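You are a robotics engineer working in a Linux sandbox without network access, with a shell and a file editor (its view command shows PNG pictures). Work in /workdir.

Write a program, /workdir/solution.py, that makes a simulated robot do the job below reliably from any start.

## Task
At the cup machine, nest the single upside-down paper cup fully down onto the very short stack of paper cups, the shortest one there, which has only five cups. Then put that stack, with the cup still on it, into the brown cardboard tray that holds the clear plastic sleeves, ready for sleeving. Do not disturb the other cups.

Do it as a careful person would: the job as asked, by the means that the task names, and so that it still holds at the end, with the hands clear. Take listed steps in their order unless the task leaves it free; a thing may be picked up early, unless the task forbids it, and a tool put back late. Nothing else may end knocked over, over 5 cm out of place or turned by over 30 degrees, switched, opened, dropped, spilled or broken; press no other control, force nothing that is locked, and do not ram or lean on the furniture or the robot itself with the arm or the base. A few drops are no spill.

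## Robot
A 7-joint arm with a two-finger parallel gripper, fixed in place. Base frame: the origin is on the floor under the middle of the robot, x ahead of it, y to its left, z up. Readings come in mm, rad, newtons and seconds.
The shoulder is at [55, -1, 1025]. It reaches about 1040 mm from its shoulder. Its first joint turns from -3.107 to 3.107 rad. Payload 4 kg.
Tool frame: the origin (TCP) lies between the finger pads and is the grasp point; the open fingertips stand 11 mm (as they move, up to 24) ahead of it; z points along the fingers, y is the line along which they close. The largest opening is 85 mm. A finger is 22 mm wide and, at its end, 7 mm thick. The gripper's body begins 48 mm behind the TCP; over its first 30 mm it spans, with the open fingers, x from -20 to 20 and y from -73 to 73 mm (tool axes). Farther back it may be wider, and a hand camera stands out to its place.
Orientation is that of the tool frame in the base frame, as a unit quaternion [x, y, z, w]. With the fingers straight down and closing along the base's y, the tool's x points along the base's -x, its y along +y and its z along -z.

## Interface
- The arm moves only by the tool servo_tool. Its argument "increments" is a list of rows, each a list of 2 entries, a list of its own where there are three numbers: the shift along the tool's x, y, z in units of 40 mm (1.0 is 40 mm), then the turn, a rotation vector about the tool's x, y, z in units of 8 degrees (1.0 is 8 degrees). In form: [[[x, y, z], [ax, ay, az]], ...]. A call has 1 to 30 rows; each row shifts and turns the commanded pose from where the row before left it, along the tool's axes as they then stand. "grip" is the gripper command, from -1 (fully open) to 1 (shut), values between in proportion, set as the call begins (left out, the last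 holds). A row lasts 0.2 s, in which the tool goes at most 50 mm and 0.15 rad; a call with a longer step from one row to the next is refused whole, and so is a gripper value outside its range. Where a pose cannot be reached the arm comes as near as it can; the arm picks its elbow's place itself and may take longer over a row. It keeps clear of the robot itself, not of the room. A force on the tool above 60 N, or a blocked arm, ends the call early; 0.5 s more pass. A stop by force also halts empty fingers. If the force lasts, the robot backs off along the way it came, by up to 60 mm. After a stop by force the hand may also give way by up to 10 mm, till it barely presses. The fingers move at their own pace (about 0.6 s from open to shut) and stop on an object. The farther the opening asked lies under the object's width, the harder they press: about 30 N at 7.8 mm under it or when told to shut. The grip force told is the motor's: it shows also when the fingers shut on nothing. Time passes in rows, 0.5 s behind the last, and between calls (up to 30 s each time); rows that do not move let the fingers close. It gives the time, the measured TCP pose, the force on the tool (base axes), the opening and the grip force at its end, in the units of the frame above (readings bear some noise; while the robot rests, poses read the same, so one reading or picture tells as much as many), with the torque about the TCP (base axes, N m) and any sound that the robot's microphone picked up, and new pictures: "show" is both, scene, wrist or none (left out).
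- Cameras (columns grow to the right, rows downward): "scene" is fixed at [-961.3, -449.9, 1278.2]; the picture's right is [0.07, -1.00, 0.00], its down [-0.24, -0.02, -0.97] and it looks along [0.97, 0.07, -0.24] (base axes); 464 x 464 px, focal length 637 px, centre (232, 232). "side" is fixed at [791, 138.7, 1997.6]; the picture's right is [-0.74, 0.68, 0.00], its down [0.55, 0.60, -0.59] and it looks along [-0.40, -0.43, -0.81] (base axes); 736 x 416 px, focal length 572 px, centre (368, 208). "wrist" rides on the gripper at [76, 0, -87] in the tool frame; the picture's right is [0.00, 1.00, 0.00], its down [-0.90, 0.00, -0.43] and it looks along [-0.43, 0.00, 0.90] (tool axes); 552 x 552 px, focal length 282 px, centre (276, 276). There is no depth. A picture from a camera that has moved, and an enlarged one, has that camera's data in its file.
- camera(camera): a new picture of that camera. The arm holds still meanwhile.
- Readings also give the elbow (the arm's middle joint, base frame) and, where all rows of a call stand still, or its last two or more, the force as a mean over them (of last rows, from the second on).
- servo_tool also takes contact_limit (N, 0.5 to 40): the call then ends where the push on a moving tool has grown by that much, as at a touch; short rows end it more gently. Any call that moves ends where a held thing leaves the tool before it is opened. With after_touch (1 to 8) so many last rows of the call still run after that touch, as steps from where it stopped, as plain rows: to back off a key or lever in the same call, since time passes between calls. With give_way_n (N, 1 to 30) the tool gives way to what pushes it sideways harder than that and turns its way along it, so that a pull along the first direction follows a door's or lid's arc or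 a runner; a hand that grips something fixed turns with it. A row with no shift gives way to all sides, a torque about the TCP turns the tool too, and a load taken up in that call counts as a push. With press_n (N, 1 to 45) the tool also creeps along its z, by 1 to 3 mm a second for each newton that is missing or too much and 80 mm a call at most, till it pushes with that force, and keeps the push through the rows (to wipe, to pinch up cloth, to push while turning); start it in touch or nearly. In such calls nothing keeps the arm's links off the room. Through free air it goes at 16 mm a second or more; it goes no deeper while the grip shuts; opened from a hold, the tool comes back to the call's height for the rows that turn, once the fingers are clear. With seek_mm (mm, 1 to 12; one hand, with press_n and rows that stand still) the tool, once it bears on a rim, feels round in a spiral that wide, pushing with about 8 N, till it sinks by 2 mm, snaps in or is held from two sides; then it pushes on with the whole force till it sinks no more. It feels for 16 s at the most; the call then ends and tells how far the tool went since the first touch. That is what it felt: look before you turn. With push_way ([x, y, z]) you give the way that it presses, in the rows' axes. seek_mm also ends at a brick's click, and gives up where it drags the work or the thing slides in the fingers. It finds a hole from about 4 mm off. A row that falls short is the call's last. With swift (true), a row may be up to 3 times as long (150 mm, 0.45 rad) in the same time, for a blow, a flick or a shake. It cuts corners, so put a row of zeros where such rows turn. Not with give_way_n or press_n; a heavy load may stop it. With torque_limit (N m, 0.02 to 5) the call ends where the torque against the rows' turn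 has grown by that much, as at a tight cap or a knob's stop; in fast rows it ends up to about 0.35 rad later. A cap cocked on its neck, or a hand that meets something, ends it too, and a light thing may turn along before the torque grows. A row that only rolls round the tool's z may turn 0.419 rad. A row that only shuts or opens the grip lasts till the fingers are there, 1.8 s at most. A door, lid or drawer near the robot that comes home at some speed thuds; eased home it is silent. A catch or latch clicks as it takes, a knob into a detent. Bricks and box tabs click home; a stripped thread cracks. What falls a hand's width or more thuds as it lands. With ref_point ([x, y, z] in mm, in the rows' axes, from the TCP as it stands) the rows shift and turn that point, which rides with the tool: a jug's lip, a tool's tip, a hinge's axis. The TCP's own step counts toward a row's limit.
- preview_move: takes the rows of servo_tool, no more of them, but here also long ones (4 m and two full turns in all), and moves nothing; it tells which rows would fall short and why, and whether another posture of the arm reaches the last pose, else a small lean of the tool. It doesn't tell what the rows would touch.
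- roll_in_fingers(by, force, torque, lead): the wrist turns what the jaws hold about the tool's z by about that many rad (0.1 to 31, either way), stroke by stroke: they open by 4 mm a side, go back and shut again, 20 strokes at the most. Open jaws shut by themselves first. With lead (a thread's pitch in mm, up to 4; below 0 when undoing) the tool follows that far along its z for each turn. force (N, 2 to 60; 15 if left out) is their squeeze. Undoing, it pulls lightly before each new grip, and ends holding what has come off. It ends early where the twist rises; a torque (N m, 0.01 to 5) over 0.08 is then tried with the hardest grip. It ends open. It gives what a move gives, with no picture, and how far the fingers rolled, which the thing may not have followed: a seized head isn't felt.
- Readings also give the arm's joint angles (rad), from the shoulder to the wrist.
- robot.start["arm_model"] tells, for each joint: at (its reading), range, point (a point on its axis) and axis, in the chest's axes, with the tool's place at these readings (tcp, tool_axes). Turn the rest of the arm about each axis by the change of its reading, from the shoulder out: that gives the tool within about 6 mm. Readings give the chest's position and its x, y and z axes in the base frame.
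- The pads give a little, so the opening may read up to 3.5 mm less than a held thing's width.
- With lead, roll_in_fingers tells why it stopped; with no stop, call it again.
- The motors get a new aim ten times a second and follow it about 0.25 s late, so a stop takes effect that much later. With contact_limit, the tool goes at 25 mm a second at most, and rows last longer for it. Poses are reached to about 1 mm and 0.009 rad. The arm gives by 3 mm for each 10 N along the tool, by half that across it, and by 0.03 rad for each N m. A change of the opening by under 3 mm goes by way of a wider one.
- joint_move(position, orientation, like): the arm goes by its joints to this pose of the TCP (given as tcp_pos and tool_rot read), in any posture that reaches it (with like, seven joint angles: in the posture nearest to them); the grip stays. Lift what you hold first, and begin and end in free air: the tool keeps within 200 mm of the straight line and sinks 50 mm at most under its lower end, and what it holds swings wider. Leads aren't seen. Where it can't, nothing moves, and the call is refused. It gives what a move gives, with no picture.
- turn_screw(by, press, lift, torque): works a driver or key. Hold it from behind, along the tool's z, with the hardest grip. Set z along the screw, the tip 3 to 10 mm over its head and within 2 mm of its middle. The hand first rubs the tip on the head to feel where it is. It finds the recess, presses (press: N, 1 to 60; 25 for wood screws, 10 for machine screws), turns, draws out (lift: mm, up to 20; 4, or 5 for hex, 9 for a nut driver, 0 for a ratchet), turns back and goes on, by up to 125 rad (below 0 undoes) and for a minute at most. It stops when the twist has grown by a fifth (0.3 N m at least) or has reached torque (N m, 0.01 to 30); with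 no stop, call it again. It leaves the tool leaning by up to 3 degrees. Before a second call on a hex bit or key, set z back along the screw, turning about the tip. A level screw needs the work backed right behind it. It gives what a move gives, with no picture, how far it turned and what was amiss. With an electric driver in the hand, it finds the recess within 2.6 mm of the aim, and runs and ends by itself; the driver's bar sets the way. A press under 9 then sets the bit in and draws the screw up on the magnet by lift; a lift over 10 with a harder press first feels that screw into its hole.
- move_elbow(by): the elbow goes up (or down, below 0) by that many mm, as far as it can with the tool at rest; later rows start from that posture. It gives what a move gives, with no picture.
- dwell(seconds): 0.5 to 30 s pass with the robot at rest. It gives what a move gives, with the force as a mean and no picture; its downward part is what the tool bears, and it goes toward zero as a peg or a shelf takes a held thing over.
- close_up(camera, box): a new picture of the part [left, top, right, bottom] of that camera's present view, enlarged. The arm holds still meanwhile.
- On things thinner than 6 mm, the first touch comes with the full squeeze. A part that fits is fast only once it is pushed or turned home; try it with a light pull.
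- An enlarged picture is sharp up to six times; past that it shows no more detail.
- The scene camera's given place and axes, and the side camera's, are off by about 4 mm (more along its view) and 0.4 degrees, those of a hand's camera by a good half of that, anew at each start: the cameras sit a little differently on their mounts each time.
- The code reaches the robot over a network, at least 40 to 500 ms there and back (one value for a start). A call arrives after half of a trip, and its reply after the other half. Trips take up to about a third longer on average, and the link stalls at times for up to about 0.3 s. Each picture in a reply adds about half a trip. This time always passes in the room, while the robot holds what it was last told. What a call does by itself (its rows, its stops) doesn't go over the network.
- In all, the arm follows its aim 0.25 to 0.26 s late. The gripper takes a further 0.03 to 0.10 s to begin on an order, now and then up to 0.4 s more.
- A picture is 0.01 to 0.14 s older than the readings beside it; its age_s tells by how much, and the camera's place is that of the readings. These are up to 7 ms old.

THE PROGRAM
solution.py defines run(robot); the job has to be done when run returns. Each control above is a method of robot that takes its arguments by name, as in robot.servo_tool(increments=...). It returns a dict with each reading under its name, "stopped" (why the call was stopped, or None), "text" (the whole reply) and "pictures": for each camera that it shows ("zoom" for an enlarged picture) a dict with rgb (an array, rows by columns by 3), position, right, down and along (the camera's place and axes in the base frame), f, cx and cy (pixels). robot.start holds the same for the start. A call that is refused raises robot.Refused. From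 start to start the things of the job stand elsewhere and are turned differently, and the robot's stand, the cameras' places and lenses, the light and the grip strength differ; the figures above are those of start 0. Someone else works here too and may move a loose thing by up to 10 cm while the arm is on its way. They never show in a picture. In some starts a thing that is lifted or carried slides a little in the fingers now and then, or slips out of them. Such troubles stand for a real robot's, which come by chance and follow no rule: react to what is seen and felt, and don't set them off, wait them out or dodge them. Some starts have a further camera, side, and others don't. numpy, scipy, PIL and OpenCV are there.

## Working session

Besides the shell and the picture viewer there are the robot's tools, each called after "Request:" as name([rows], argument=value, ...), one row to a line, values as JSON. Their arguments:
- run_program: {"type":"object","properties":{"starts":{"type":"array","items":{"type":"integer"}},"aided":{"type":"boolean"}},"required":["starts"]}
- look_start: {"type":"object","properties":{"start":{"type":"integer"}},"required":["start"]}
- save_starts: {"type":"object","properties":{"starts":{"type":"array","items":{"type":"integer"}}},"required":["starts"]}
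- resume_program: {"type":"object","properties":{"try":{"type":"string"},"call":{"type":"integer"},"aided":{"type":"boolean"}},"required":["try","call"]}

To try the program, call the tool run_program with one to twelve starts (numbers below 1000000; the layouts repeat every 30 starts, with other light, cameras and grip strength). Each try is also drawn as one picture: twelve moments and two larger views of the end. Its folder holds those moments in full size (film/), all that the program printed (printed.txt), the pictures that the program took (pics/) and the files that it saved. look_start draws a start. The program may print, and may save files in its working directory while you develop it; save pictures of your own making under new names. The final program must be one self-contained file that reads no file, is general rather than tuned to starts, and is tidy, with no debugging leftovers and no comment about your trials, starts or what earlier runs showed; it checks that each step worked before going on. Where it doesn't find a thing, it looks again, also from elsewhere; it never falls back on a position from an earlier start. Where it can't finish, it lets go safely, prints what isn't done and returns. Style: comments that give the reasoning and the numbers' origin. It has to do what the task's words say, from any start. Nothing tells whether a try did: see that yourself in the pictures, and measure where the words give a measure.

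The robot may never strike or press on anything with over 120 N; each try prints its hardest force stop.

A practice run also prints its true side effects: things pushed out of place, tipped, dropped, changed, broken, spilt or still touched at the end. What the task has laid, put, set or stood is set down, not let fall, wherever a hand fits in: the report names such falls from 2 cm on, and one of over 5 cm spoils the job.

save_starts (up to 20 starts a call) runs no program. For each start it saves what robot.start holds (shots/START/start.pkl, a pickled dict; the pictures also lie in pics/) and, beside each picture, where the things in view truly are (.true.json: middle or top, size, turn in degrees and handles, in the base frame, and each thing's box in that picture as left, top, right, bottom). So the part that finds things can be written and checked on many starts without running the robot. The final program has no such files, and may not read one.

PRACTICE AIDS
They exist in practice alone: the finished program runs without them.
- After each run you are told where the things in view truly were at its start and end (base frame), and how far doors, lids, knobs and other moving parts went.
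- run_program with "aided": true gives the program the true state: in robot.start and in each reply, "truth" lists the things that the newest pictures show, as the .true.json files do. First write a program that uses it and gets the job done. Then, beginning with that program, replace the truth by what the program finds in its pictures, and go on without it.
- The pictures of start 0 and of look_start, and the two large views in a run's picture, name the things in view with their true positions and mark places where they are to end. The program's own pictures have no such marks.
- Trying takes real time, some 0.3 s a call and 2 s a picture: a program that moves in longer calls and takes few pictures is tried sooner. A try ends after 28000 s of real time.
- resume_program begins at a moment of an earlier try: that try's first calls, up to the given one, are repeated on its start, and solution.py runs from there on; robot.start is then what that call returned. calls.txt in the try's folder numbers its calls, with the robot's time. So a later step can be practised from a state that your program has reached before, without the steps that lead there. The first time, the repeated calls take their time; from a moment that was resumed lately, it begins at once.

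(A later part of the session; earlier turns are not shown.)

```bash
cd /workdir; cat dev.py; echo ------; cat inj.py; echo -----; cat runs/023_start8/log.txt | cut -c1-220 | tail -70
```

```text
# ===== dev wrapper =====
import pickle as _pk, builtins as _b, time as _t, traceback as _tb
_LOG=open('log.txt','w'); _V=[]; _S={}
def _w(*a):
    _LOG.write(' '.join(map(str,a))+'\n'); _LOG.flush()
def print(*a):
    _w('PRINT',*a); _b.print(*a)
def _f(x):
    if isinstance(x,(Cups,Hold,Pose)): return type(x).__name__+'('+','.join(_f(v) for v in x)+')'
    if isinstance(x,np.ndarray): return '['+' '.join('%.1f'%v for v in x.ravel())+']' if x.size<8 else '..'
    if isinstance(x,(float,np.floating)): return '%.2f'%x
    if isinstance(x,(tuple,list)): return '('+','.join(_f(v) for v in x)+')' if len(x)<8 else '<%d>'%len(x)
    if isinstance(x,(str,int,bool)) or x is None: return str(x)[:70]
    return '_'
def _truth(arm):
    s=''
    if 'R' not in _S: return s
    for t in arm.reply.get('truth') or []:
        c=(np.array(t['centre'])-_S['o'])@_S['R']
        k=None
        if t['name']=='paper cup stack' and max(t['size'])<100: k='st'
        if t['name']=='top cup' and (43<c[1]<350 or c[1]<-300 or c[2]<820): k='cup'
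        if k: s+=f" | {k} {_f(c)} t{t['tilt']}"
    return s
def _wrapf(name):
    f=globals()[name]
    def g(*a,**k):
        t=_t.process_time(); r=f(*a,**k); _w('   ',name,_f(r),'%.1fs'%(_t.process_time()-t)); return r
    globals()[name]=g
for _n in ('find_guard','refine_guard','find_tray','find_tops','fit_outline','find_lying'):
    if _n in globals(): _wrapf(_n)
def _wrapm(cls,name,before):
    f=getattr(cls,name)
    def g(s,*a,**k):
        if before: _w('==',name,*[_f(x) for x in a])
        r0=getattr(s,'reply',None); r=f(s,*a,**k)
        if name=='swing' and not r: _w('   swing REFUSED')
        if cls is Arm and s.reply is not r0:
            q=s.reply
            _w('  ',name,_f(s.measured()[0]),'az%.0f t%.0f'%(s.pose.az%360,s.pose.tilt),'op',q['opening'],q['gripper_force'],'T',q['time'],('q '+' '.join('%.1f'%v for v in q['joint angles'])+' e'+_f(((np.array(q['elbow'])-s.origin)@s.rot).round())) if name in('move','swing','raise_elbow') else '',(q['stopped'] or '')[:70],('#%d'%len(_V)+_truth(s)) if name=='look' else '')
            if name=='look':
                _V.append(dict(pic=dict(q['pictures']['wrist']),tcp_pos=q['tcp_pos'],tool_rot=q['tool_rot'],rot=s.rot,origin=s.origin,eye_shift=s.eye_shift,truth=q.get('truth'),S=dict(_S),hold=tuple(_S['job'].hold or ())))
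                _V[-1]['S'].pop('job')
        return r
    setattr(cls,name,g)
for _n in ('move','grip','look','swing','raise_elbow'): _wrapm(Arm,_n,False)
for _n in ('find_machine','survey','pick','nest','draw_forward','deliver','free_hand','release','lower','stand_up','set_aside','feel_for_cup','put_right','fallen'):
    if hasattr(Job,_n): _wrapm(Job,_n,True)
_init=Job.__init__
def _i(s,robot): _init(s,robot); _S['job']=s
Job.__init__=_i
_run=run
def run(robot):
    tr=[t for t in robot.start.get('truth') or [] if t['name']=='cardboard tray']
    if tr:
        _S['R']=turn_z(tr[0]['yaw']+90); _S['o']=np.array(tr[0]['centre'])*[1,1,0]+_S['R']@[97,387,0]
    try:
        _run(robot)
    except BaseException:
        _w(_tb.format_exc()); raise
    finally:
        a=_S['job'].arm
        if tr: _w('frame error at stack',_f((a.origin+a.rot@[40,85,0]-_S['o'])@_S['R']-[40,85,0]),'yaw %.2f'%bearing((_S['R'].T@a.rot)[:,0]))
        _w('FRAME',_f(a.origin),'%.2f'%bearing(a.rot[:,0]),_f(a.eye_shift))
        _pk.dump(_V,open('views.pkl','wb'))
------

# ===== dev: inject a slip (opens the fingers behind the job's back) =====
import os as _os
_w('cwd',_os.getcwd())
class _Inj:
    def __init__(s,robot,cond): s._r=robot; s.cond=cond; s.done=False
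    def __getattr__(s,n): return getattr(s._r,n)
    def servo_tool(s,**k):
        r=s._r.servo_tool(**k); j=_S.get('job')
        if not s.done and j and j.hold:
            p=(np.array(r['tcp_pos'])-j.arm.origin)@j.arm.rot
            if s.cond(j,p):
                s.done=True; _w('INJECT slip at',_f(p))
                s._r.servo_tool(increments=[STILL]*3,grip=1-2*58/85)
                r2=s._r.servo_tool(increments=[STILL]*3,grip=1-2*j.arm.asked/85)
                r2['stopped']='injected'; r=r2
        return r
_C={
 'cup_top':lambda j,p: j.hold.height==CUP and p[2]>1000,
 'cup_beside':lambda j,p: j.hold.height==CUP and p[2]>1040 and p[0]>-60,
 'cup_hover':lambda j,p: j.hold.height==CUP and j.stack and np.linalg.norm(p[:2]-j.stack.foot[:2])<8,
 'stack_back':lambda j,p: j.hold.height==NESTED and p[2]>1000,
 'stack_tray':lambda j,p: j.hold.height==NESTED and p[1]<-350 and p[2]<960,
 'cup_edge':lambda j,p: j.hold.height==CUP and p[2]>1040 and p[0]>-60,
 'stack_lift':lambda j,p: j.hold.height==NESTED and p[2]>972,
}
_run2=run
def _once(name,fn):
    f=getattr(Job,name); st=[]
    def g(s,*a,**k):
        r=f(s,*a,**k)
        if not st: st.append(1); fn(s)
        return r
    setattr(Job,name,g)
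def _mv(name,by):
    def fn(j): c=getattr(j,name); setattr(j,name,c._replace(foot=c.foot+by))
    return fn
def run(robot):
    name=_PLAN[int(_os.getcwd().split('start')[-1])]
    _w('SCENARIO',name); _b.print('SCENARIO',name)
    if name in _C: robot=_Inj(robot,_C[name])
    if name=='miss_cup': _once('survey',lambda j:setattr(j,'cup',None))
    if name=='moved_cup': _once('survey',_mv('cup',(-10,95,0)))
    if name=='moved_cup2': _once('survey',_mv('cup',(40,-80,0)))
    if name=='moved_stack': _once('survey',lambda j:setattr(j,'stack',j.stack._replace(foot=np.array([26,85,DECK]) if j.stack.foot[0]>40 else np.array([56,80,DECK]))))
    if name=='moved_tray': _once('survey',lambda j:setattr(j,'tray',j.tray+(-40,20,0)))
    _run2(robot)
-----
PRINT Setback: injected
== free_hand
   move [-18.8 86.3 1009.4] az180 t-45 op 41.1 0.0 T 125.9 q -0.5 0.2 0.2 2.0 -0.0 0.1 -0.0 e[-477.0 76.0 1431.0]  
   grip [-18.5 85.2 1009.4] az180 t-45 op 59.9 0.0 T 127.2   
   move [-66.6 85.4 1059.2] az180 t-45 op 59.9 0.0 T 130.8 q -0.3 0.1 0.4 2.1 0.2 0.2 -0.2 e[-551.0 60.0 1445.0]  
== survey [-20.0 15.0 0.0]
   grip [-66.4 85.3 1059.4] az180 t-45 op 85.5 0.0 T 132.2   
   move [-223.8 -45.4 1166.1] az180 t-30 op 85.5 0.0 T 134.4 q -0.3 -0.3 0.6 1.8 0.1 1.1 0.1 e[-693.0 -14.0 1425.0]  
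   swing [-222.7 -44.7 1166.5] az180 t-30 op 85.5 0.0 T 138.3 q -1.5 -0.2 -0.2 1.8 -0.3 1.1 0.6 e[-650.0 112.0 1435.0]  
   look [-222.8 -44.6 1166.7] az180 t-30 op 85.5 0.2 T 139.2   #15 | st [-130.9 89.6 790.0] t180
   swing [-162.6 -205.0 1166.4] az180 t-30 op 85.5 0.1 T 141.2 q -1.6 0.1 0.0 1.5 -0.4 1.2 0.9 e[-547.0 10.0 1442.0]  
   look [-162.6 -205.2 1166.3] az180 t-30 op 85.5 0.0 T 142.1   #16 | st [-130.9 89.6 790.0] t180
   swing [-232.6 -355.2 1166.5] az180 t-30 op 85.5 0.1 T 144.2 q -1.9 0.3 0.1 1.2 -0.5 1.4 1.2 e[-519.0 -69.0 1423.0]  
   look [-232.4 -354.8 1166.7] az180 t-30 op 85.5 0.0 T 145.1   #17 | st [-130.9 89.6 790.0] t180
   swing [-142.2 145.4 1166.9] az180 t-30 op 85.5 0.2 T 150.7 q -0.2 -0.1 0.3 1.7 0.2 1.0 -0.4 e[-593.0 33.0 1444.0]  
   look [-142.1 145.2 1166.7] az180 t-30 op 85.5 0.1 T 151.6   #18 | st [-130.9 89.6 790.0] t180
   swing [-182.2 345.8 1166.8] az180 t-30 op 85.5 0.0 T 154.2 q 0.2 0.2 0.1 1.4 0.4 1.2 -0.9 e[-539.0 104.0 1437.0]  
   look [-182.1 345.4 1166.8] az180 t-30 op 85.5 0.0 T 155.1   #19 | st [-130.9 89.6 790.0] t180
    find_tray ([-97.5 -395.3 0.5],0.68) 0.7s
    find_tops <17> 3.6s
== fallen (_,_,_,_,_) 75.00
    fit_outline ([-172.4 -435.7 774.9 96.8],0.53) 25.3s
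    fit_outline ([-131.4 90.7 827.9 0.0],0.76) 4.5s
== put_right stack
== pick stack <10>
   grip [-182.1 345.4 1166.8] az180 t-30 op 60.2 0.1 T 186.5   
   move [-183.2 347.6 814.7] az180 t-30 op 60.2 0.1 T 189.8 q 0.4 0.7 0.5 2.1 0.8 0.1 -1.7 e[-486.0 293.0 1356.0]  
   move [-195.2 128.1 813.0] az150 t-105 op 60.2 0.1 T 196.2 q 0.9 1.8 0.6 2.1 -2.1 -0.9 -0.3 e[-623.0 459.0 927.0]  
   raise_elbow [-195.2 129.0 812.7] az150 t-105 op 60.2 0.1 T 198.5 q 0.4 1.6 0.1 2.1 -1.8 -1.6 -0.5 e[-430.0 444.0 996.0]  
   move [-196.3 127.1 778.9] az150 t-105 op 60.2 0.1 T 199.4 q 0.5 1.7 0.1 2.0 -1.8 -1.6 -0.5 e[-434.0 442.0 963.0]  
   look [-196.4 127.2 779.2] az150 t-105 op 60.2 0.0 T 200.3   #20 | st [-130.9 89.6 790.0] t180 | cup [-130.9 89.6 775.0] t180
    fit_outline ([-132.3 92.3 826.8 0.0],0.71) 0.8s
   move [-176.3 117.2 785.0] az150 t-105 op 60.2 0.1 T 202.4 q 0.4 1.7 0.2 2.0 -1.8 -1.6 -0.5 e[-419.0 437.0 970.0]  
   move [-138.8 97.3 796.6] az150 t-105 op 60.2 0.0 T 204.8 q 0.3 1.7 0.3 2.0 -1.7 -1.5 -0.5 e[-390.0 424.0 976.0]  
   move [-138.3 96.8 796.6] az150 t-105 op 60.2 0.1 T 205.7 q 0.3 1.7 0.3 2.0 -1.6 -1.5 -0.5 e[-388.0 424.0 977.0]  
   grip [-138.3 96.8 796.6] az150 t-105 op 50.5 32.2 T 207.5   
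== set_aside
   move [-138.2 96.0 816.9] az150 t-105 op 50.1 31.7 T 208.4 q 0.3 1.6 0.3 2.1 -1.6 -1.5 -0.5 e[-389.0 427.0 994.0]  
PRINT Setback: no clear way for the hand
== free_hand
   move [-138.0 96.1 816.8] az150 t-105 op 50.1 31.8 T 210.9 q 0.3 1.6 0.3 2.1 -1.6 -1.5 -0.5 e[-389.0 427.0 994.0]  
== set_aside
   move [-138.8 96.2 836.3] az150 t-105 op 50.1 31.3 T 211.8 q 0.3 1.6 0.3 2.1 -1.6 -1.5 -0.5 e[-386.0 429.0 1018.0]  
   move [-138.7 96.3 796.4] az150 t-105 op 50.1 32.2 T 216.2 q 0.3 1.7 0.3 2.0 -1.6 -1.5 -0.5 e[-388.0 426.0 979.0] stopped in row 2: the force on the tool changed by as much as was aske 
   grip [-138.8 96.3 796.4] az150 t-105 op 59.9 0.0 T 217.5   
   move [-196.9 129.5 777.5] az150 t-105 op 59.9 0.0 T 221.0 q 0.5 1.7 0.1 2.0 -1.8 -1.6 -0.5 e[-440.0 445.0 965.0]  
== survey [-40.0 30.0 0.0]
   grip [-196.8 129.3 777.5] az150 t-105 op 84.8 0.2 T 222.4   
PRINT Setback: no clear way for the hand
== free_hand
   move [-196.8 129.3 777.5] az150 t-105 op 84.8 0.0 T 224.0 q 0.5 1.7 0.1 2.0 -1.8 -1.6 -0.5 e[-440.0 445.0 965.0]  
   grip [-196.8 129.3 777.5] az150 t-105 op 84.8 0.1 T 225.1   
   move [-255.3 161.9 760.8] az150 t-105 op 84.8 0.1 T 228.6 q 0.6 1.7 0.0 1.9 -2.0 -1.6 -0.5 e[-485.0 459.0 959.0]  
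== survey [-0.0 0.0 0.0]
   grip [-255.2 161.6 760.8] az150 t-105 op 84.8 0.0 T 229.7   
PRINT Setback: no clear way for the hand
== free_hand
   move [-254.5 162.2 761.0] az150 t-105 op 84.8 0.1 T 231.4 q 0.6 1.7 0.0 1.9 -1.9 -1.6 -0.5 e[-478.0 457.0 959.0]  
   grip [-254.4 162.1 761.1] az150 t-105 op 84.8 0.1 T 232.5   
   move [-312.4 196.1 743.6] az150 t-105 op 84.8 0.0 T 236.0 q 0.7 1.7 -0.1 1.8 -2.1 -1.7 -0.4 e[-524.0 463.0 954.0]  
== survey [-20.0 15.0 0.0]
   grip [-312.2 195.9 743.6] az150 t-105 op 84.8 0.1 T 237.1   
PRINT Setback: no clear way for the hand
== free_hand
   move [-312.2 195.9 743.6] az150 t-105 op 84.8 0.2 T 239.1 q 0.7 1.7 -0.1 1.8 -2.1 -1.7 -0.4 e[-526.0 466.0 954.0]  
   grip [-312.2 195.9 743.6] az150 t-105 op 84.8 0.0 T 240.2   
   move [-343.2 198.4 743.2] az149 t-105 op 84.8 0.1 T 243.7 q 0.8 1.7 -0.1 1.8 -2.2 -1.7 -0.4 e[-561.0 469.0 951.0] stopped in row 2: the arm was blocked (forearm on something outside);  
PRINT Not done: the cup is not known to be nested, and the stack is not known to stand in the tray (no clear way for the hand).
frame error at stack [-0.8 0.2 0.0] yaw 0.40
FRAME [435.0 -442.9 0.0] -44.60 [0.6 0.1 2.4]
```

```bash
cd /workdir; grep -n INJECT runs/023_start7/log.txt runs/023_start9/log.txt; sed -n '/INJECT/,$p' runs/023_start7/log.txt | cut -c1-190 | head -75
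```

```text
runs/023_start7/log.txt:47:INJECT slip at [-17.3 65.5 1057.1]
runs/023_start9/log.txt:86:INJECT slip at [-91.8 -396.1 939.3]
INJECT slip at [-17.3 65.5 1057.1]
   move [-17.3 65.6 1057.2] az105 t20 op 40.2 0.2 T 76.2 q -0.7 0.7 0.4 0.8 -0.6 1.8 -1.1 e[-296.0 25.0 1337.0] injected 
PRINT Setback: injected
== free_hand
   move [-17.2 65.5 1057.2] az105 t20 op 40.2 0.0 T 77.0 q -0.7 0.7 0.4 0.8 -0.6 1.8 -1.1 e[-296.0 25.0 1337.0]  
   grip [-16.9 65.8 1057.5] az105 t20 op 60.5 0.1 T 78.2   
   move [-10.8 42.4 1123.0] az105 t20 op 60.5 0.1 T 81.5 q -0.8 0.8 0.4 0.5 -0.6 2.0 -1.2 e[-278.0 -8.0 1320.0]  
== survey [-20.0 15.0 0.0]
   grip [-10.8 42.5 1123.0] az105 t20 op 85.2 0.1 T 82.7   
   move [-220.9 -44.0 1168.3] az180 t-30 op 85.2 0.0 T 86.0 q -0.3 -0.3 0.4 1.8 0.1 1.1 -0.0 e[-690.0 -58.0 1427.0]  
   swing [-222.6 -45.3 1166.1] az180 t-30 op 85.2 0.0 T 89.5 q -1.4 -0.3 -0.3 1.8 -0.3 1.1 0.4 e[-672.0 60.0 1428.0]  
   look [-222.7 -45.1 1166.4] az180 t-30 op 85.2 0.1 T 90.2   #10 | st [35.9 79.7 970.0] t0
   swing [-162.7 -205.2 1166.0] az180 t-30 op 85.2 0.1 T 92.6 q -1.2 0.0 0.2 1.6 -0.4 1.1 0.8 e[-566.0 -11.0 1446.0]  
   look [-162.7 -204.8 1166.2] az180 t-30 op 85.2 0.0 T 93.4   #11 | st [35.9 79.7 970.0] t0
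   swing [-232.4 -355.3 1166.4] az180 t-30 op 85.2 0.0 T 95.7 q -1.8 0.2 0.1 1.4 -0.5 1.3 1.2 e[-537.0 -75.0 1436.0]  
   look [-232.5 -355.0 1166.8] az180 t-30 op 85.2 0.1 T 96.5   #12 | st [35.9 79.7 970.0] t0
   swing [-142.5 145.2 1166.4] az180 t-30 op 85.2 0.0 T 102.1 q -0.6 0.0 -0.3 1.6 0.3 1.1 -0.5 e[-572.0 -1.0 1443.0]  
   look [-142.3 144.9 1166.5] az180 t-30 op 85.2 0.1 T 102.9   #13 | st [35.9 79.7 970.0] t0
   swing [-182.3 345.1 1166.8] az180 t-30 op 85.2 0.1 T 105.7 q 0.2 0.3 0.0 1.3 0.4 1.3 -1.0 e[-516.0 86.0 1434.0]  
   look [-182.3 345.1 1166.6] az180 t-30 op 85.2 0.1 T 106.5   #14 | st [35.9 79.7 970.0] t0
    find_tray ([-97.6 -396.2 0.5],0.66) 0.8s
    find_tops <19> 3.5s
== fallen (_,_,_,_,_) 50.00
    fit_outline ([-151.4 39.4 781.1 47.8],0.77) 26.0s
    fit_outline ([-62.0 395.6 795.8 0.0],0.57) 5.2s
== put_right cup
== pick cup <10>
   grip [-182.2 345.1 1166.6] az180 t-30 op 60.2 0.0 T 137.6   
   move [-113.1 81.2 842.8] az228 t22 op 60.2 0.0 T 140.9 q -0.5 0.8 0.0 1.4 0.2 1.3 0.5 e[-285.0 88.0 1310.0]  
   look [-113.6 81.4 842.4] az228 t22 op 60.2 0.1 T 141.7   #15 | st [35.9 79.7 970.0] t0 | cup [-131.6 54.9 772.0] t96 | st [-47.5 -142.3 794.0] t0
    fit_outline ([-149.9 40.0 775.9 47.0],0.58) 1.8s
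   move [-118.9 73.0 820.1] az227 t22 op 60.2 0.1 T 144.5 q -0.5 0.8 0.0 1.4 0.2 1.2 0.5 e[-277.0 88.0 1303.0]  
   move [-130.4 60.7 779.3] az227 t22 op 60.2 0.0 T 146.8 q -0.5 0.9 0.0 1.5 0.2 1.1 0.4 e[-265.0 90.0 1288.0]  
   grip [-129.8 61.8 779.1] az227 t22 op 45.4 11.0 T 148.0   
   grip [-129.8 61.8 779.1] az227 t22 op 45.4 24.6 T 149.2   
== set_aside
   move [-129.9 61.7 799.2] az227 t22 op 45.4 24.9 T 149.9 q -0.5 0.9 0.0 1.5 0.2 1.2 0.5 e[-273.0 86.0 1303.0]  
   move [-130.3 61.1 834.7] az227 t22 op 45.4 25.1 T 151.2 q -0.5 0.8 0.0 1.4 0.2 1.2 0.5 e[-285.0 83.0 1318.0]  
   move [-97.3 258.8 833.9] az180 t-75 op 45.2 24.8 T 155.2 q 0.2 1.1 0.1 2.2 -0.9 -1.4 -0.2 e[-376.0 313.0 1220.0]  
   move [-97.8 259.8 808.1] az180 t-75 op 45.2 25.2 T 156.0 q 0.2 1.2 0.1 2.2 -0.9 -1.4 -0.2 e[-370.0 324.0 1192.0]  
   look [-97.8 259.8 808.5] az180 t-75 op 45.2 24.4 T 156.8   #16 | st [35.9 79.7 970.0] t0 | cup [-90.6 258.6 804.0] t1
    fit_outline ([-25.4 -1.3 14.0 -75.1],0.72) 1.7s
== lower [-90.0 260.0 750.0] _ 3 0
   move [-96.2 259.5 780.4] az180 t-75 op 45.2 24.9 T 160.6 q 0.2 1.2 0.1 2.2 -0.9 -1.4 -0.3 e[-364.0 332.0 1164.0] stopped in row 8: the force on the tool changed by as much as was aske 
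   look [-96.9 260.2 780.5] az180 t-75 op 45.2 24.2 T 161.4   #17 | st [35.9 79.7 970.0] t0 | cup [-89.9 259.3 776.0] t1
    fit_outline ([-26.1 -1.4 14.6 -76.4],0.76) 2.2s
== release
   grip [-96.6 260.0 780.6] az180 t-75 op 60.0 0.0 T 164.9   
   move [-165.3 258.3 799.4] az180 t-75 op 60.0 0.1 T 166.2 q 0.4 1.2 -0.0 2.3 -1.1 -1.5 -0.3 e[-412.0 359.0 1172.0]  
== survey [-40.0 30.0 0.0]
   grip [-165.1 258.3 799.2] az180 t-75 op 85.0 0.0 T 167.6   
   move [-190.1 261.1 1078.5] az180 t-30 op 85.0 0.0 T 170.9 q -0.4 0.2 -0.5 1.7 -2.6 -1.0 2.0 e[-522.0 18.0 1440.0]  
   move [-241.4 -30.5 1078.7] az180 t-30 op 85.0 0.0 T 173.5 q -0.2 -0.3 0.5 2.1 -2.9 -0.8 3.0 e[-698.0 -76.0 1419.0]  
   move [-243.4 -29.3 1167.0] az180 t-30 op 85.0 0.1 T 174.6 q 0.1 -0.4 0.5 1.9 -2.7 -1.2 2.8 e[-691.0 -132.0 1406.0]  
   swing REFUSED
   move [-242.4 -30.2 1167.0] az180 t-30 op 85.0 0.2 T 175.5 q 0.1 -0.5 0.6 1.9 -2.7 -1.2 2.8 e[-688.0 -143.0 1407.0]  
   look [-242.4 -30.1 1166.9] az180 t-30 op 85.0 0.0 T 176.2   #18 | st [35.9 79.7 970.0] t0
   swing [-182.3 -190.4 1166.4] az180 t-30 op 85.0 0.0 T 190.2 q -1.1 -0.0 0.3 1.6 -0.3 1.1 0.8 e[-589.0 -2.0 1447.0]  
   look [-182.2 -190.3 1166.3] az180 t-30 op 85.0 0.1 T 190.9   #19 | st [35.9 79.7 970.0] t0
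   swing [-252.7 -340.5 1166.2] az180 t-30 op 85.0 0.0 T 193.5 q -1.8 0.2 0.1 1.4 -0.5 1.3 1.2 e[-547.0 -59.0 1438.0]  
   look [-252.6 -340.1 1166.3] az180 t-30 op 85.0 0.0 T 194.2   #20 | st [35.9 79.7 970.0] t0
   swing [-162.6 160.3 1166.5] az180 t-30 op 85.0 0.1 T 200.2 q -0.5 -0.0 -0.3 1.6 0.3 1.1 -0.6 e[-586.0 -4.0 1446.0]  
   look [-162.4 160.2 1166.3] az180 t-30 op 85.0 0.2 T 201.0   #21 | st [35.9 79.7 970.0] t0 | cup [-89.9 259.3 775.0] t0
   swing [-202.2 360.6 1167.0] az180 t-30 op 85.0 0.1 T 203.7 q 0.2 0.3 0.0 1.3 0.5 1.3 -1.1 e[-519.0 90.0 1432.0]  
   look [-202.0 360.2 1166.7] az180 t-30 op 85.0 0.0 T 204.5   #22 | st [35.9 79.7 970.0] t0 | cup [-89.9 259.3 775.0] t0
    find_tray ([-97.8 -396.0 0.5],0.65) 0.8s
    find_tops <19> 3.4s
== fallen (_,_,_,_,_) 50.00
    fit_outline ([-96.6 239.2 774.4 72.0],0.74) 22.3s
    fit_outline ([-95.2 252.2 803.5 0.0],0.69) 5.1s
== put_right cup
== pick cup <10>
   grip [-202.0 360.2 1166.8] az180 t-30 op 59.9 0.1 T 235.7   
   move [-88.1 267.2 846.6] az252 t-0 op 59.9 0.0 T 238.7 q -0.4 0.8 -0.2 1.4 0.2 1.0 0.6 e[-300.0 105.0 1321.0]  
   look [-88.5 267.1 846.7] az252 t-0 op 59.9 0.1 T 239.5   #23 | st [35.9 79.7 970.0] t0 | cup [-89.9 259.3 775.0] t0
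```

```bash
cd /workdir; sed -n '/INJECT/,$p' runs/023_start9/log.txt | cut -c1-190 | head -110
```

```text
INJECT slip at [-91.8 -396.1 939.3]
   move [-92.1 -396.0 939.1] az190 t-45 op 44.5 0.0 T 133.2 q -2.2 0.8 -0.5 1.5 -0.6 0.8 1.7 e[-486.0 -242.0 1325.0] injected 
PRINT Setback: injected
== free_hand
   move [-91.3 -396.7 939.1] az190 t-45 op 44.5 0.0 T 134.0 q -2.2 0.8 -0.5 1.5 -0.6 0.8 1.7 e[-484.0 -241.0 1325.0]  
   grip [-91.3 -396.6 939.2] az190 t-45 op 60.2 0.0 T 135.6   
   move [-140.9 -405.6 987.3] az190 t-45 op 60.2 0.0 T 139.0 q -2.3 0.7 -0.4 1.4 -0.6 1.0 1.7 e[-514.0 -213.0 1351.0]  
== survey [-20.0 15.0 0.0]
   grip [-140.7 -405.5 987.1] az190 t-45 op 85.3 0.0 T 140.4   
   move [-221.8 -45.5 1164.9] az180 t-30 op 85.3 0.2 T 143.7 q -2.3 -0.4 -0.5 1.9 -0.6 1.4 1.0 e[-547.0 218.0 1412.0]  
   swing [-222.0 -45.3 1167.0] az180 t-30 op 85.3 0.1 T 146.5 q -1.5 -0.3 -0.1 1.9 -0.4 1.2 0.7 e[-634.0 136.0 1419.0]  
   look [-222.2 -45.1 1167.1] az180 t-30 op 85.3 0.1 T 147.4   #15 | st [-89.2 -393.4 797.0] t1
   swing [-162.7 -205.5 1166.3] az180 t-30 op 85.3 0.1 T 149.5 q -1.5 0.0 0.1 1.6 -0.4 1.2 1.0 e[-522.0 33.0 1445.0]  
   look [-162.8 -205.0 1166.4] az180 t-30 op 85.3 0.1 T 150.4   #16 | st [-89.2 -393.4 797.0] t1
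   swing [-232.3 -355.1 1167.0] az180 t-30 op 85.3 0.0 T 152.6 q -2.0 0.3 0.1 1.3 -0.5 1.4 1.3 e[-488.0 -58.0 1429.0]  
   look [-232.3 -355.2 1167.1] az180 t-30 op 85.3 0.0 T 153.4   #17 | st [-89.2 -393.4 797.0] t1 | cup [-89.2 -393.4 812.0] t1
   swing [-143.0 144.5 1166.3] az180 t-30 op 85.3 0.1 T 159.6 q -0.1 -0.2 0.2 1.8 0.3 1.1 -0.5 e[-581.0 4.0 1441.0]  
   look [-142.6 144.6 1166.2] az180 t-30 op 85.3 0.1 T 160.5   #18 | st [-89.2 -393.4 797.0] t1
   swing [-182.6 345.8 1166.4] az180 t-30 op 85.3 0.1 T 163.1 q 0.3 0.1 0.1 1.5 0.4 1.3 -1.1 e[-504.0 82.0 1445.0]  
   look [-182.7 345.1 1166.7] az180 t-30 op 85.3 0.1 T 164.0   #19 | st [-89.2 -393.4 797.0] t1
    find_tray ([-93.1 -396.2 0.5],0.60) 0.7s
    find_tops <19> 3.7s
== fallen (_,_,_,_,_) 50.00
    fit_outline ([-169.2 -17.1 767.5 -1.8],0.58) 22.7s
    fit_outline ([-61.6 395.1 798.2 0.0],0.57) 4.9s
== feel_for_cup
   grip [-182.3 345.0 1166.8] az180 t-30 op 30.3 0.2 T 195.5   
   move [-85.6 -391.9 911.1] az120 t-0 op 30.3 0.1 T 201.2 q -1.3 0.9 0.7 1.0 -0.5 1.4 0.0 e[-238.0 -123.0 1280.0]  
   look [-85.5 -392.1 910.8] az120 t-0 op 30.3 0.0 T 202.1   #20 | st [-89.2 -393.4 797.0] t1 | cup [-89.2 -393.4 812.0] t1
    fit_outline ([-92.1 -387.6 761.0 0.0],0.52) 0.9s
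   move [-91.0 -386.9 871.4] az120 t-0 op 30.3 0.0 T 205.4 q -1.3 0.9 0.7 1.1 -0.5 1.3 0.1 e[-233.0 -118.0 1274.0]  
   move [-91.7 -387.6 871.4] az120 t0 op 30.3 0.1 T 206.3 q -1.3 0.9 0.7 1.1 -0.5 1.3 0.1 e[-234.0 -124.0 1271.0]  
   move [-91.7 -388.1 859.8] az120 t0 op 30.3 0.1 T 208.5 q -1.3 1.0 0.6 1.1 -0.5 1.3 0.1 e[-234.0 -125.0 1267.0] stopped in row 7: the force on the tool changed by as much as was aske 
   move [-93.2 -387.9 909.9] az120 t-0 op 30.3 0.0 T 209.7 q -1.3 0.9 0.7 1.0 -0.5 1.4 0.0 e[-246.0 -117.0 1286.0]  
== deliver
== pick stack (Hold([-14.8 0.0 24.7],-45,75.00,50),Hold([11.3 0.0 31.0],20,75.00,50),Hold([21.5 0.0 59.2],20,75.00,45.50),Hold([-36.7 0.0 51.5],-40,75.00,45.50))
   grip [-93.0 -387.5 909.3] az120 t-0 op 60.6 0.1 T 211.0   
PRINT Setback: no clear way for the hand
== free_hand
   move [-93.0 -387.5 909.5] az120 t-0 op 60.6 0.0 T 213.0 q -1.3 0.9 0.7 1.0 -0.5 1.4 0.0 e[-240.0 -117.0 1284.0]  
   grip [-93.0 -387.5 909.5] az120 t-0 op 60.6 0.1 T 214.1   
   move [-92.0 -386.1 980.1] az120 t-0 op 60.6 0.0 T 217.6 q -1.3 0.8 0.7 0.9 -0.5 1.5 -0.0 e[-258.0 -120.0 1299.0]  
== survey [-40.0 30.0 0.0]
   grip [-92.1 -386.1 980.2] az120 t-0 op 85.3 0.1 T 218.9   
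   move [-242.2 -28.9 1167.1] az180 t-30 op 85.3 0.1 T 222.8 q -0.5 -0.5 0.4 1.9 0.2 1.2 0.1 e[-711.0 -19.0 1398.0]  
   swing REFUSED
   move [-241.7 -29.3 1165.7] az180 t-30 op 85.3 0.1 T 224.0 q -0.5 -0.5 0.4 1.9 0.2 1.2 0.1 e[-708.0 -18.0 1400.0]  
   look [-241.8 -29.3 1165.9] az180 t-30 op 85.3 0.1 T 224.9   #21 | st [-87.8 -390.5 797.0] t1
   swing [-182.3 -190.8 1166.7] az180 t-30 op 85.3 0.1 T 228.6 q -1.3 -0.0 0.4 1.6 -0.4 1.2 1.0 e[-541.0 48.0 1445.0]  
   look [-182.4 -190.2 1166.9] az180 t-30 op 85.3 0.0 T 229.5   #22 | st [-87.8 -390.5 797.0] t1
   swing [-252.8 -339.9 1166.5] az180 t-30 op 85.3 0.2 T 232.1 q -2.0 0.2 0.1 1.4 -0.5 1.4 1.3 e[-501.0 -41.0 1434.0]  
   look [-252.4 -339.6 1166.6] az180 t-30 op 85.3 0.0 T 233.0   #23 | st [-87.8 -390.5 797.0] t1 | cup [-87.8 -390.5 812.0] t1
   swing [-162.6 160.1 1166.7] az180 t-30 op 85.3 0.0 T 239.5 q -0.1 -0.2 0.1 1.8 0.3 1.1 -0.6 e[-589.0 -2.0 1436.0]  
   look [-162.4 159.9 1166.7] az180 t-30 op 85.3 0.0 T 240.3   #24 | st [-87.8 -390.5 797.0] t1
   swing [-202.6 360.3 1165.8] az180 t-30 op 85.3 0.0 T 242.9 q 0.4 0.1 0.2 1.5 0.5 1.3 -1.1 e[-510.0 86.0 1441.0]  
   look [-202.4 359.8 1166.1] az180 t-30 op 85.3 0.1 T 243.8   #25 | st [-87.8 -390.5 797.0] t1
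    find_tray ([-94.0 -395.7 0.5],0.61) 0.7s
    find_tops <18> 4.1s
== deliver
== pick stack (Hold([-14.8 0.0 24.7],-45,75.00,50),Hold([11.3 0.0 31.0],20,75.00,50),Hold([21.5 0.0 59.2],20,75.00,45.50),Hold([-36.7 0.0 51.5],-40,75.00,45.50))
   grip [-202.4 359.8 1166.0] az180 t-30 op 60.5 0.1 T 250.0   
   move [-199.3 361.4 978.4] az180 t-30 op 60.5 0.0 T 252.4 q 0.4 0.2 0.2 2.0 0.6 0.7 -1.5 e[-486.0 145.0 1432.0]  
   move [-148.8 -397.8 975.7] az180 t-30 op 60.5 0.1 T 257.5 q 0.6 -1.0 1.8 1.5 0.7 1.0 0.5 e[-594.0 -284.0 1271.0]  
   raise_elbow [-148.6 -397.7 976.8] az180 t-30 op 60.5 0.0 T 261.0 q 1.1 -0.6 3.0 1.5 -0.5 0.9 1.4 e[-445.0 -156.0 1384.0]  
   move [-145.7 -399.1 841.8] az190 t-45 op 60.5 0.1 T 262.5 q 0.7 -1.0 2.5 1.6 -0.5 0.6 1.8 e[-544.0 -290.0 1274.0]  
   look [-146.2 -399.1 841.4] az190 t-45 op 60.5 0.1 T 263.4   #26 | st [-87.8 -390.5 797.0] t1 | cup [-87.8 -390.5 812.0] t1
    fit_outline ([-86.2 -386.8 761.2 0.0],0.48) 0.9s
    fit_outline ([-86.2 -386.8 761.2 0.0],0.48) 1.1s
PRINT Setback: the cups are no longer where they were
== free_hand
   move [-146.2 -398.9 840.2] az190 t-45 op 60.5 0.0 T 266.4 q 0.7 -1.0 2.5 1.6 -0.5 0.6 1.8 e[-547.0 -291.0 1271.0]  
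   grip [-146.2 -399.0 840.3] az190 t-45 op 60.5 0.0 T 267.5   
   move [-194.7 -407.4 889.1] az190 t-45 op 60.5 0.0 T 271.0 q 0.6 -0.9 2.5 1.6 -0.5 0.8 1.8 e[-573.0 -261.0 1305.0]  
== survey [-0.0 0.0 0.0]
   grip [-194.5 -407.4 889.1] az190 t-45 op 85.1 0.0 T 272.3   
   move [-200.5 -60.5 1166.1] az180 t-30 op 85.1 0.1 T 275.6 q 0.5 0.5 2.5 1.8 -0.8 1.5 1.2 e[-464.0 236.0 1397.0]  
   raise_elbow [-200.6 -61.0 1167.0] az180 t-30 op 85.1 0.0 T 278.4 q 1.5 0.3 3.0 1.8 -0.4 1.2 0.8 e[-591.0 148.0 1432.0]  
   swing [-202.2 -60.5 1166.5] az180 t-30 op 85.1 0.1 T 287.6 q -1.6 -0.3 -0.1 1.8 -0.4 1.2 0.7 e[-610.0 126.0 1430.0]  
   look [-202.2 -60.5 1166.5] az180 t-30 op 85.1 0.1 T 288.6   #27 | st [-87.8 -390.5 797.0] t1
   swing [-142.6 -221.3 1166.5] az180 t-30 op 85.1 0.1 T 290.5 q -1.6 0.1 0.0 1.5 -0.4 1.2 1.0 e[-506.0 14.0 1442.0]  
   look [-142.5 -219.9 1166.7] az180 t-30 op 85.1 0.0 T 291.4   #28 | st [-87.8 -390.5 797.0] t1
   swing [-212.2 -370.6 1166.3] az180 t-30 op 85.1 0.0 T 293.3 q -1.9 0.3 0.1 1.2 -0.5 1.4 1.2 e[-481.0 -78.0 1426.0]  
   look [-212.0 -370.1 1166.4] az180 t-30 op 85.1 0.1 T 294.2   #29 | st [-87.8 -390.5 797.0] t1 | cup [-87.8 -390.5 812.0] t1
   swing [-122.7 129.9 1166.9] az180 t-30 op 85.1 0.0 T 300.0 q -0.2 -0.1 0.2 1.7 0.2 1.1 -0.4 e[-569.0 15.0 1440.0]  
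   look [-122.6 129.7 1166.8] az180 t-30 op 85.1 0.1 T 300.9   #30 | st [-87.8 -390.5 797.0] t1
   swing [-162.1 330.5 1166.4] az180 t-30 op 85.1 0.0 T 303.6 q 0.3 0.1 0.1 1.5 0.4 1.2 -1.0 e[-502.0 80.0 1442.0]  
   look [-162.0 329.9 1166.5] az180 t-30 op 85.1 0.0 T 304.5   #31 | st [-87.8 -390.5 797.0] t1
    find_tray ([-93.6 -395.9 0.5],0.60) 0.7s
    find_tops <20> 3.3s
== deliver
== pick stack (Hold([-14.8 0.0 24.7],-45,75.00,50),Hold([11.3 0.0 31.0],20,75.00,50),Hold([21.5 0.0 59.2],20,75.00,45.50),Hold([-36.7 0.0 51.5],-40,75.00,45.50))
   grip [-161.9 330.0 1166.5] az180 t-30 op 60.2 0.1 T 309.9   
   move [-161.3 330.4 978.4] az180 t-30 op 60.2 0.0 T 312.4 q 0.3 0.2 0.2 2.0 0.6 0.7 -1.3 e[-477.0 134.0 1432.0]  
   move [-143.5 -398.7 979.7] az190 t-45 op 60.2 0.1 T 317.3 q 0.4 -1.2 1.5 1.5 0.8 1.0 0.7 e[-656.0 -324.0 1174.0]  
   raise_elbow [-143.7 -399.8 980.4] az190 t-45 op 60.2 0.0 T 321.5 q 0.9 -0.6 2.9 1.5 -0.7 1.0 1.8 e[-484.0 -198.0 1360.0]  
   move [-143.0 -399.7 838.5] az190 t-45 op 60.2 0.1 T 323.2 q 0.8 -0.9 2.6 1.6 -0.7 0.7 2.0 e[-515.0 -284.0 1281.0]  
   look [-142.8 -399.5 839.0] az190 t-45 op 60.2 0.0 T 324.1   #32 | st [-87.8 -390.5 797.0] t1 | cup [-87.8 -390.5 812.0] t1
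    fit_outline ([-85.0 -386.6 759.8 0.0],0.52) 0.8s
   move [-123.0 -393.7 821.6] az190 t-45 op 60.2 0.1 T 326.1 q 0.8 -1.0 2.6 1.6 -0.7 0.6 2.0 e[-502.0 -294.0 1268.0]  
   move [-91.8 -387.3 789.5] az190 t-45 op 60.2 0.1 T 328.6 q 0.9 -1.0 2.6 1.6 -0.7 0.5 2.0 e[-479.0 -303.0 1244.0]  
   grip [-92.0 -387.1 789.3] az190 t-45 op 50.4 25.0 T 330.0   
   move [-92.2 -387.1 801.6] az190 t-45 op 50.4 25.0 T 331.1 q 0.9 -1.0 2.6 1.6 -0.7 0.5 2.0 e[-480.0 -303.0 1254.0]  
   move [-128.0 -392.5 836.5] az190 t-45 op 50.4 24.7 T 332.2 q 0.8 -0.9 2.6 1.6 -0.7 0.6 2.0 e[-506.0 -284.0 1283.0]  
   move [-91.4 -397.7 938.1] az190 t-45 op 50.4 24.4 T 333.9 q 0.9 -0.8 2.6 1.5 -0.6 0.8 1.7 e[-488.0 -240.0 1327.0]  
   look [-91.3 -397.2 938.2] az190 t-45 op 50.4 24.6 T 334.8   #33 | st [-87.1 -398.3 946.0] t1 | cup [-86.4 -397.6 961.0] t1
    fit_outline ([-16.0 -2.0 21.3 -45.6],0.73) 2.4s
    find_tray ([-92.1 -391.4 -2.0],0.34) 0.0s
   move [-85.3 -398.0 857.2] az190 t-46 op 50.4 24.8 T 339.0 q 0.9 -0.9 2.6 1.5 -0.6 0.6 1.8 e[-486.0 -284.0 1282.0]  
   move [-86.8 -397.7 856.7] az190 t-46 op 50.4 24.8 T 339.9 q 0.9 -0.9 2.6 1.5 -0.6 0.6 1.8 e[-486.0 -283.0 1278.0]  
== lower [-83.6 -395.8 761.0] _ 3
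```

```bash
cd /workdir; diff main_v022.py main.py | head -330
```

```text
18a19
> COMPASS = np.arange(0, 360, 10)
48a50,54
> def leaning(lean, toward):
>     """The direction that leans from the vertical by lean, toward a compass direction."""
>     return np.sin(np.radians(lean)) * heading(toward) + np.cos(np.radians(lean)) * UP
> 
> 
71c77
<     offsets = np.array(list(itertools.product((0, -1, 1), repeat=len(steps)))) * steps
---
>     offsets = grid(*((0, -step, step) if step else [0] for step in steps))
113a120
> LYING, MOUTH_UP = 97.0, 180.0                   # leans after a fall; the taper adds 7 degrees
143a151,156
> def foot_height(lean, height):
>     """How far above the surface the middle of the open end is when cups rest with this lean."""
>     across, along = abs(np.sin(np.radians(lean))), np.cos(np.radians(lean))
>     return max(RIM_RADIUS * across, BASE_RADIUS * across - height * along)
> 
> 
145c158
<     """A cup or a stack: the middle of its open end, the way to its closed end, and its length."""
---
>     """A cup or a stack: the middle of its open end, its length, and how its closed end leans."""
147d159
<     axis: np.ndarray
149,152c161,162
< 
<     @property
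<     def standing(self):
<         return self.axis[2] > 0.9
---
>     lean: float = 0.0
>     toward: float = 0.0
156,157c166,173
<         top = self.foot + self.height * self.axis
<         return bar(self.foot, top, RIM_RADIUS, top[2] if self.standing else self.foot[2] + RIM_RADIUS)
---
>         end = self.foot + self.height * leaning(self.lean, self.toward)
>         return bar(self.foot, end, RIM_RADIUS, max(self.foot[2], end[2]) + RIM_RADIUS * (abs(self.lean) == LYING))
> 
>     def grasps(self, hold):
>         """The tool poses that take them in this hold: any az, unless they lie on their side."""
>         if self.lean == LYING:
>             return [hold.pose(self.foot, self.toward + 180, LYING), hold.pose(self.foot, self.toward, -LYING)]
>         return [hold.pose(self.foot, az, self.lean) for az in COMPASS]
172,174c188,191
<     def pose(self, foot, az):
<         """The tool pose that stands the cups on foot."""
<         return Pose(foot - tool_axes(az, self.tilt) @ self.foot, az, self.tilt)
---
>     def pose(self, foot, az, lean=0):
>         """The tool pose that puts the cups on foot, upright or leaning away from az."""
>         tilt = (self.tilt + lean + 180) % 360 - 180
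>         return Pose(foot - tool_axes(az, tilt) @ self.foot, az, tilt)
190a208,210
> # Fallen cups are held round their middle.  The first tilt lets the hand stand them up in one go; the
> # others serve to lay them where it can.
> FALLEN_TILTS = (-52, 52, -75, 75, -97, 97, -140, 140, -120, 120)
216c236
<     rings = [hold.foot + up * hold.axis + around for up in (0, hold.height - CUP / 2)]
---
>     rings = [hold.foot + up * hold.axis + around for up in (0, hold.height / 2, hold.height)]
449c469,470
< FITS = 0.5      # true outlines score 0.6 to 0.85, chance ones stay under 0.4
---
> FITS = 0.5              # from close by, true outlines score 0.6 to 0.85 and chance ones under 0.4
> FALLEN_FITS = 0.66      # from afar, the sides of the tall stacks score up to 0.6 as a fallen cup
452,465c473,505
< def fit_outline(view, shape, tries, steps):
<     """Fit the parameters that shape turns into feet, axes and heights.  The closed end has several
<     edges close together and a single climb may settle on the wrong one, so the hundred tries that do
<     best in a blurred picture all climb in the sharp one."""
<     coarse, fine = outline_score(view, 2.5), outline_score(view, 1.0)
<     starts = best_of(lambda fits: coarse(*shape(fits)), tries, 100)
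<     return climb(lambda fits: fine(*shape(fits)), starts, steps, grids=5)
< 
< 
< def find_standing(view, cups, reach):
<     """The standing cups within reach of where they were, or None."""
<     tries = cups.foot + grid(span(reach, 2), span(reach, 2), [0])
<     foot, value = fit_outline(view, lambda fits: (fits, UP, cups.height), tries, (1.6, 1.6, 1.6))
<     return cups._replace(foot=foot) if value > FITS else None
---
> def fit_outline(views, shape, tries, steps):
>     """Fit the parameters that shape turns into feet, axes and heights, in the two views that show
>     them best.  The closed end has several edges close together and a single climb may settle on the
>     wrong one, so the hundred tries that do best in blurred pictures all climb in the sharp ones."""
>     def score_with(blur):
>         each = [outline_score(view, blur) for view in views]
>         return lambda fits: np.sort([score(*shape(fits)) for score in each], 0)[-2:].mean(0)
>     return climb(score_with(1.0), best_of(score_with(2.5), tries, 100), steps, grids=5)
> 
> 
> def fit_cups(views, like, tries):
>     """Cups as long and leaning as like, fitted from the tries (x, y, z, toward), and their score."""
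>     fit, value = fit_outline(views, lambda fits: (fits[:, :3], leaning(like.lean, fits[:, 3]), like.height),
>                              tries, (1.6, 1.6, 1.6, 4 * (like.lean == LYING)))
>     return like._replace(foot=fit[:3], toward=fit[3]), value
> 
> 
> def find_near(view, cups, reach):
>     """The cups within reach of where they were, or None."""
>     tries = (*cups.foot, cups.toward) + grid(span(reach, 2), span(reach, 2), [0], [0])
>     found, value = fit_cups([view], cups, tries)
>     return found if value > FITS else None
> 
> 
> def find_fallen(views, spots, height):
>     """Cups of this length that lie on their side or stand mouth up on one of the spots, or None."""
>     finds = []
>     for lean, towards in ((LYING, COMPASS[::2]), (MOUTH_UP, [0])):
>         feet = spots + foot_height(lean, height) * UP
>         tries = np.vstack([np.insert(feet, 3, toward, axis=1) for toward in towards])
>         finds.append(fit_cups(views, Cups(None, height, lean), tries))
>     found, value = max(finds, key=lambda find: find[1])
>     return found if value > FALLEN_FITS else None
474,475c514,515
<     tries = (*hold.foot, hold.tilt) + grid(span(14, 2), [0], span(14, 2), span(15, 3))
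<     fit, value = fit_outline(view, shape, tries, (1.6, 0.8, 1.6, 2))
---
>     tries = (*hold.foot, hold.tilt) + grid(span(18, 2), [0], span(18, 2), span(15, 3))
>     fit, value = fit_outline([view], shape, tries, (1.6, 0.8, 1.6, 2))
519c559
<         return self.reply["gripper_force"] > 3 and self.reply["opening"] > self.asked + 2
---
>         return self.reply["gripper_force"] > 3 and self.reply["opening"] > self.asked
641d680
< COMPASS = np.arange(0, 360, 10)
649c688
<         self.nested = False
---
>         self.machine_found = self.nested = self.delivered = False
673,675c712,713
<     def grasp_pose(self, cups, hold, foot=None):
<         foot = cups.foot if foot is None else foot
<         return self.clearest([hold.pose(foot, az) for az in COMPASS], self.obstacles(cups),
---
>     def grasp_pose(self, cups, hold):
>         return self.clearest(cups.grasps(hold), self.obstacles(cups),
741a780
>         self.machine_found = True
754c793,804
<     def survey(self, shift):
---
>     def rested(self, cups):
>         """The cups at the height that their surface gives them, which is surer than a picture's."""
>         z = self.floor_under(cups.foot) + foot_height(cups.lean, cups.height)
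>         return cups._replace(foot=np.append(cups.foot[:2], z))
> 
>     def fallen(self, views, height):
>         """Search the ledge, the tray and the free part of the deck for cups that have fallen over."""
>         spots = np.vstack([grid(range(-166, 0, 6), range(-490, 400, 6)), grid(range(3, 190, 6), range(3, 120, 6))])
>         found = find_fallen(views, np.array([(*spot, self.floor_under((*spot, 0))) for spot in spots]), height)
>         return found and self.rested(found)
> 
>     def survey(self, shift, troubled):
774c824
<                 self.cup = Cups(foot, UP, CUP)
---
>                 self.cup = Cups(foot, CUP)
776,777c826,827
<                 self.stack = Cups(foot, UP, STACK)
<             elif height > CUP / 2:
---
>                 self.stack = Cups(foot, NESTED if self.nested else STACK)
>             elif height > CUP + 10:
778a829,833
>         # From above, cups on their side can pass for a standing cup, so a fallen find comes first.
>         if not self.stack:
>             self.cup, self.stack = None, self.fallen(views, NESTED)
>         elif not self.nested and (troubled or not self.cup):
>             self.cup = self.fallen(views, CUP) or self.cup
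781,783c836,837
<         self.nested = self.nested and not self.cup
<         if self.nested:
<             self.stack = self.stack._replace(height=NESTED)
---
>         if self.nested and (self.cup or self.stack.lean):
>             self.nested, self.stack = False, self.stack._replace(height=STACK)
787c841
<         found = find_standing(view, cups, 12) or find_standing(view, cups, 110)
---
>         found = find_near(view, cups, 12) or find_near(view, cups, 110)
790c844
<         return found
---
>         return self.rested(found)
820c874
<         pose = hold.pose(np.append(seen.foot[:2], cups.foot[2]), pose.az)
---
>         pose = hold.pose(seen.foot, pose.az + seen.toward - cups.toward, pose.tilt - hold.tilt)
830c884
<         self.hold = hold
---
>         self.hold, self.delivered = hold, False
833c887
<     def lower(self, foot, az, force):
---
>     def lower(self, foot, az, force, lean=0):
836c890
<         touched = self.arm.move(self.hold.pose(foot - 20 * UP, az), step=5, contact_limit=force)
---
>         touched = self.arm.move(self.hold.pose(foot - 20 * UP, az, lean), step=5, contact_limit=force)
878,879c932
<         self.stack = Cups(np.append(self.stack.foot[:2], before.foot[2]), UP, NESTED)
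<         self.nested = True
---
>         self.stack, self.nested = self.stack._replace(height=NESTED), True
895c948
<         arm, floor = self.arm, self.stack.foot[2]
---
>         arm = self.arm
903,904c956,957
<         foot = np.append(self.look_again(arm.look(), self.stack).foot[:2], floor)
<         if np.linalg.norm(foot - self.stack.foot) > 10:
---
>         before, self.stack = self.stack, self.look_again(arm.look(), self.stack)
>         if np.linalg.norm(self.stack.foot - before.foot) > 10:
906c959
<         pose = pose.shifted(foot - self.stack.foot)
---
>         pose = pose.shifted(self.stack.foot - before.foot)
910c963
<         height = (at + FINGERTIPS @ axes.T)[:, 2].min() - floor
---
>         height = (at + FINGERTIPS @ axes.T - self.stack.foot)[:, 2].min()
913,914c966,967
<             raise Setback(f"the single cup is neither in sight nor on the stack, which is {height:.1f} mm high")
<         self.stack, self.nested = Cups(foot, UP, NESTED), True
---
>             raise Setback("the single cup is neither in sight nor down on the stack")
>         self.stack, self.nested = self.stack._replace(height=NESTED), True
935c988
<         self.stack = Cups(spot, UP, NESTED)
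---
>         self.stack, self.delivered = Cups(spot, NESTED), True
939,942c992,1001
<         """Stand the held cups on the free part of the ledge."""
<         pose = self.clearest([self.hold.pose(np.array([-90, y, LEDGE]), az) for y in (140, 200, 260) for az in COMPASS],
<                              self.obstacles(), lambda pose: [pose, pose.backed(70), pose.shifted(30 * UP)])
<         if not pose:
---
>         """Put the held cups on the free part of the ledge: upright if the hold allows it, or else on
>         their side along the ledge, where the hand has room to take them anew and stand them up."""
>         self.arm.go(self.arm.pose.shifted(20 * UP))
>         for lean, azs in ((0, COMPASS), (LYING, (90, 270)), (-LYING, (90, 270))):
>             feet = grid([-90], (140, 200, 260), [LEDGE + foot_height(lean, self.hold.height)])
>             pose = self.clearest([self.hold.pose(foot, az, lean) for foot in feet for az in azs], self.obstacles(),
>                                  lambda pose: [pose, pose.backed(70), pose.shifted(30 * UP)])
>             if pose:
>                 break
>         else:
943a1003
>         cups = Cups(pose.at + pose.axes @ self.hold.foot, self.hold.height, lean, pose.az + 180)
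946c1006,1014
<         self.lower(pose.at + pose.axes @ self.hold.foot, pose.az, 3)
---
>         self.lower(cups.foot, pose.az, 3, lean)
>         self.others.append(cups.obstacle)
> 
>     def put_right(self, name):
>         """Turn the fallen cup or stack toward upright; from mouth up, that takes two goes."""
>         height = getattr(self, name).height
>         self.pick(name, [hold_at(tilt, 28, 7 * np.sign(tilt), height, 47.5) for tilt in FALLEN_TILTS])
>         self.set_aside()
>         self.release()
954d1021
<                 arm.go(arm.pose.shifted(20 * UP))
965a1033,1045
>     def advance(self):
>         """Do what the survey shows is left to do."""
>         if self.stack.lean:
>             self.put_right("stack")
>         elif self.cup and self.cup.lean:
>             self.put_right("cup")
>         else:
>             if self.cup:
>                 self.nest()
>             elif not self.nested:
>                 self.feel_for_cup()
>             self.deliver()
> 
968,969c1048,1049
<         placed_machine = False
<         for attempt in range(10):
---
>         setbacks = []
>         for attempt in range(12):
972c1052
<                 if not placed_machine:
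---
>                 if not self.machine_found:
974,976c1054,1055
<                     placed_machine = True
<                 self.survey(shift)
<                 if self.nested and self.in_tray(self.stack.foot):
---
>                 self.survey(shift, troubled=bool(setbacks))
>                 if self.nested and self.delivered and self.in_tray(self.stack.foot):
978,983c1057
<                 if self.cup:
<                     self.nest()
<                 elif not self.nested:
<                     self.feel_for_cup()
<                 if not self.in_tray(self.stack.foot):
<                     self.deliver()
---
>                 self.advance()
986a1061,1063
>                 setbacks.append(str(why))
>                 if setbacks.count(str(why)) > 3:
>                     raise
996c1073,1074
<         print("Not done:", "the stack is not in the tray" if job.nested else "the cup is not nested", f"({why}).")
---
>         left = "" if job.nested else "the cup is not known to be nested, and "
>         print(f"Not done: {left}the stack is not known to stand in the tray ({why}).")
```

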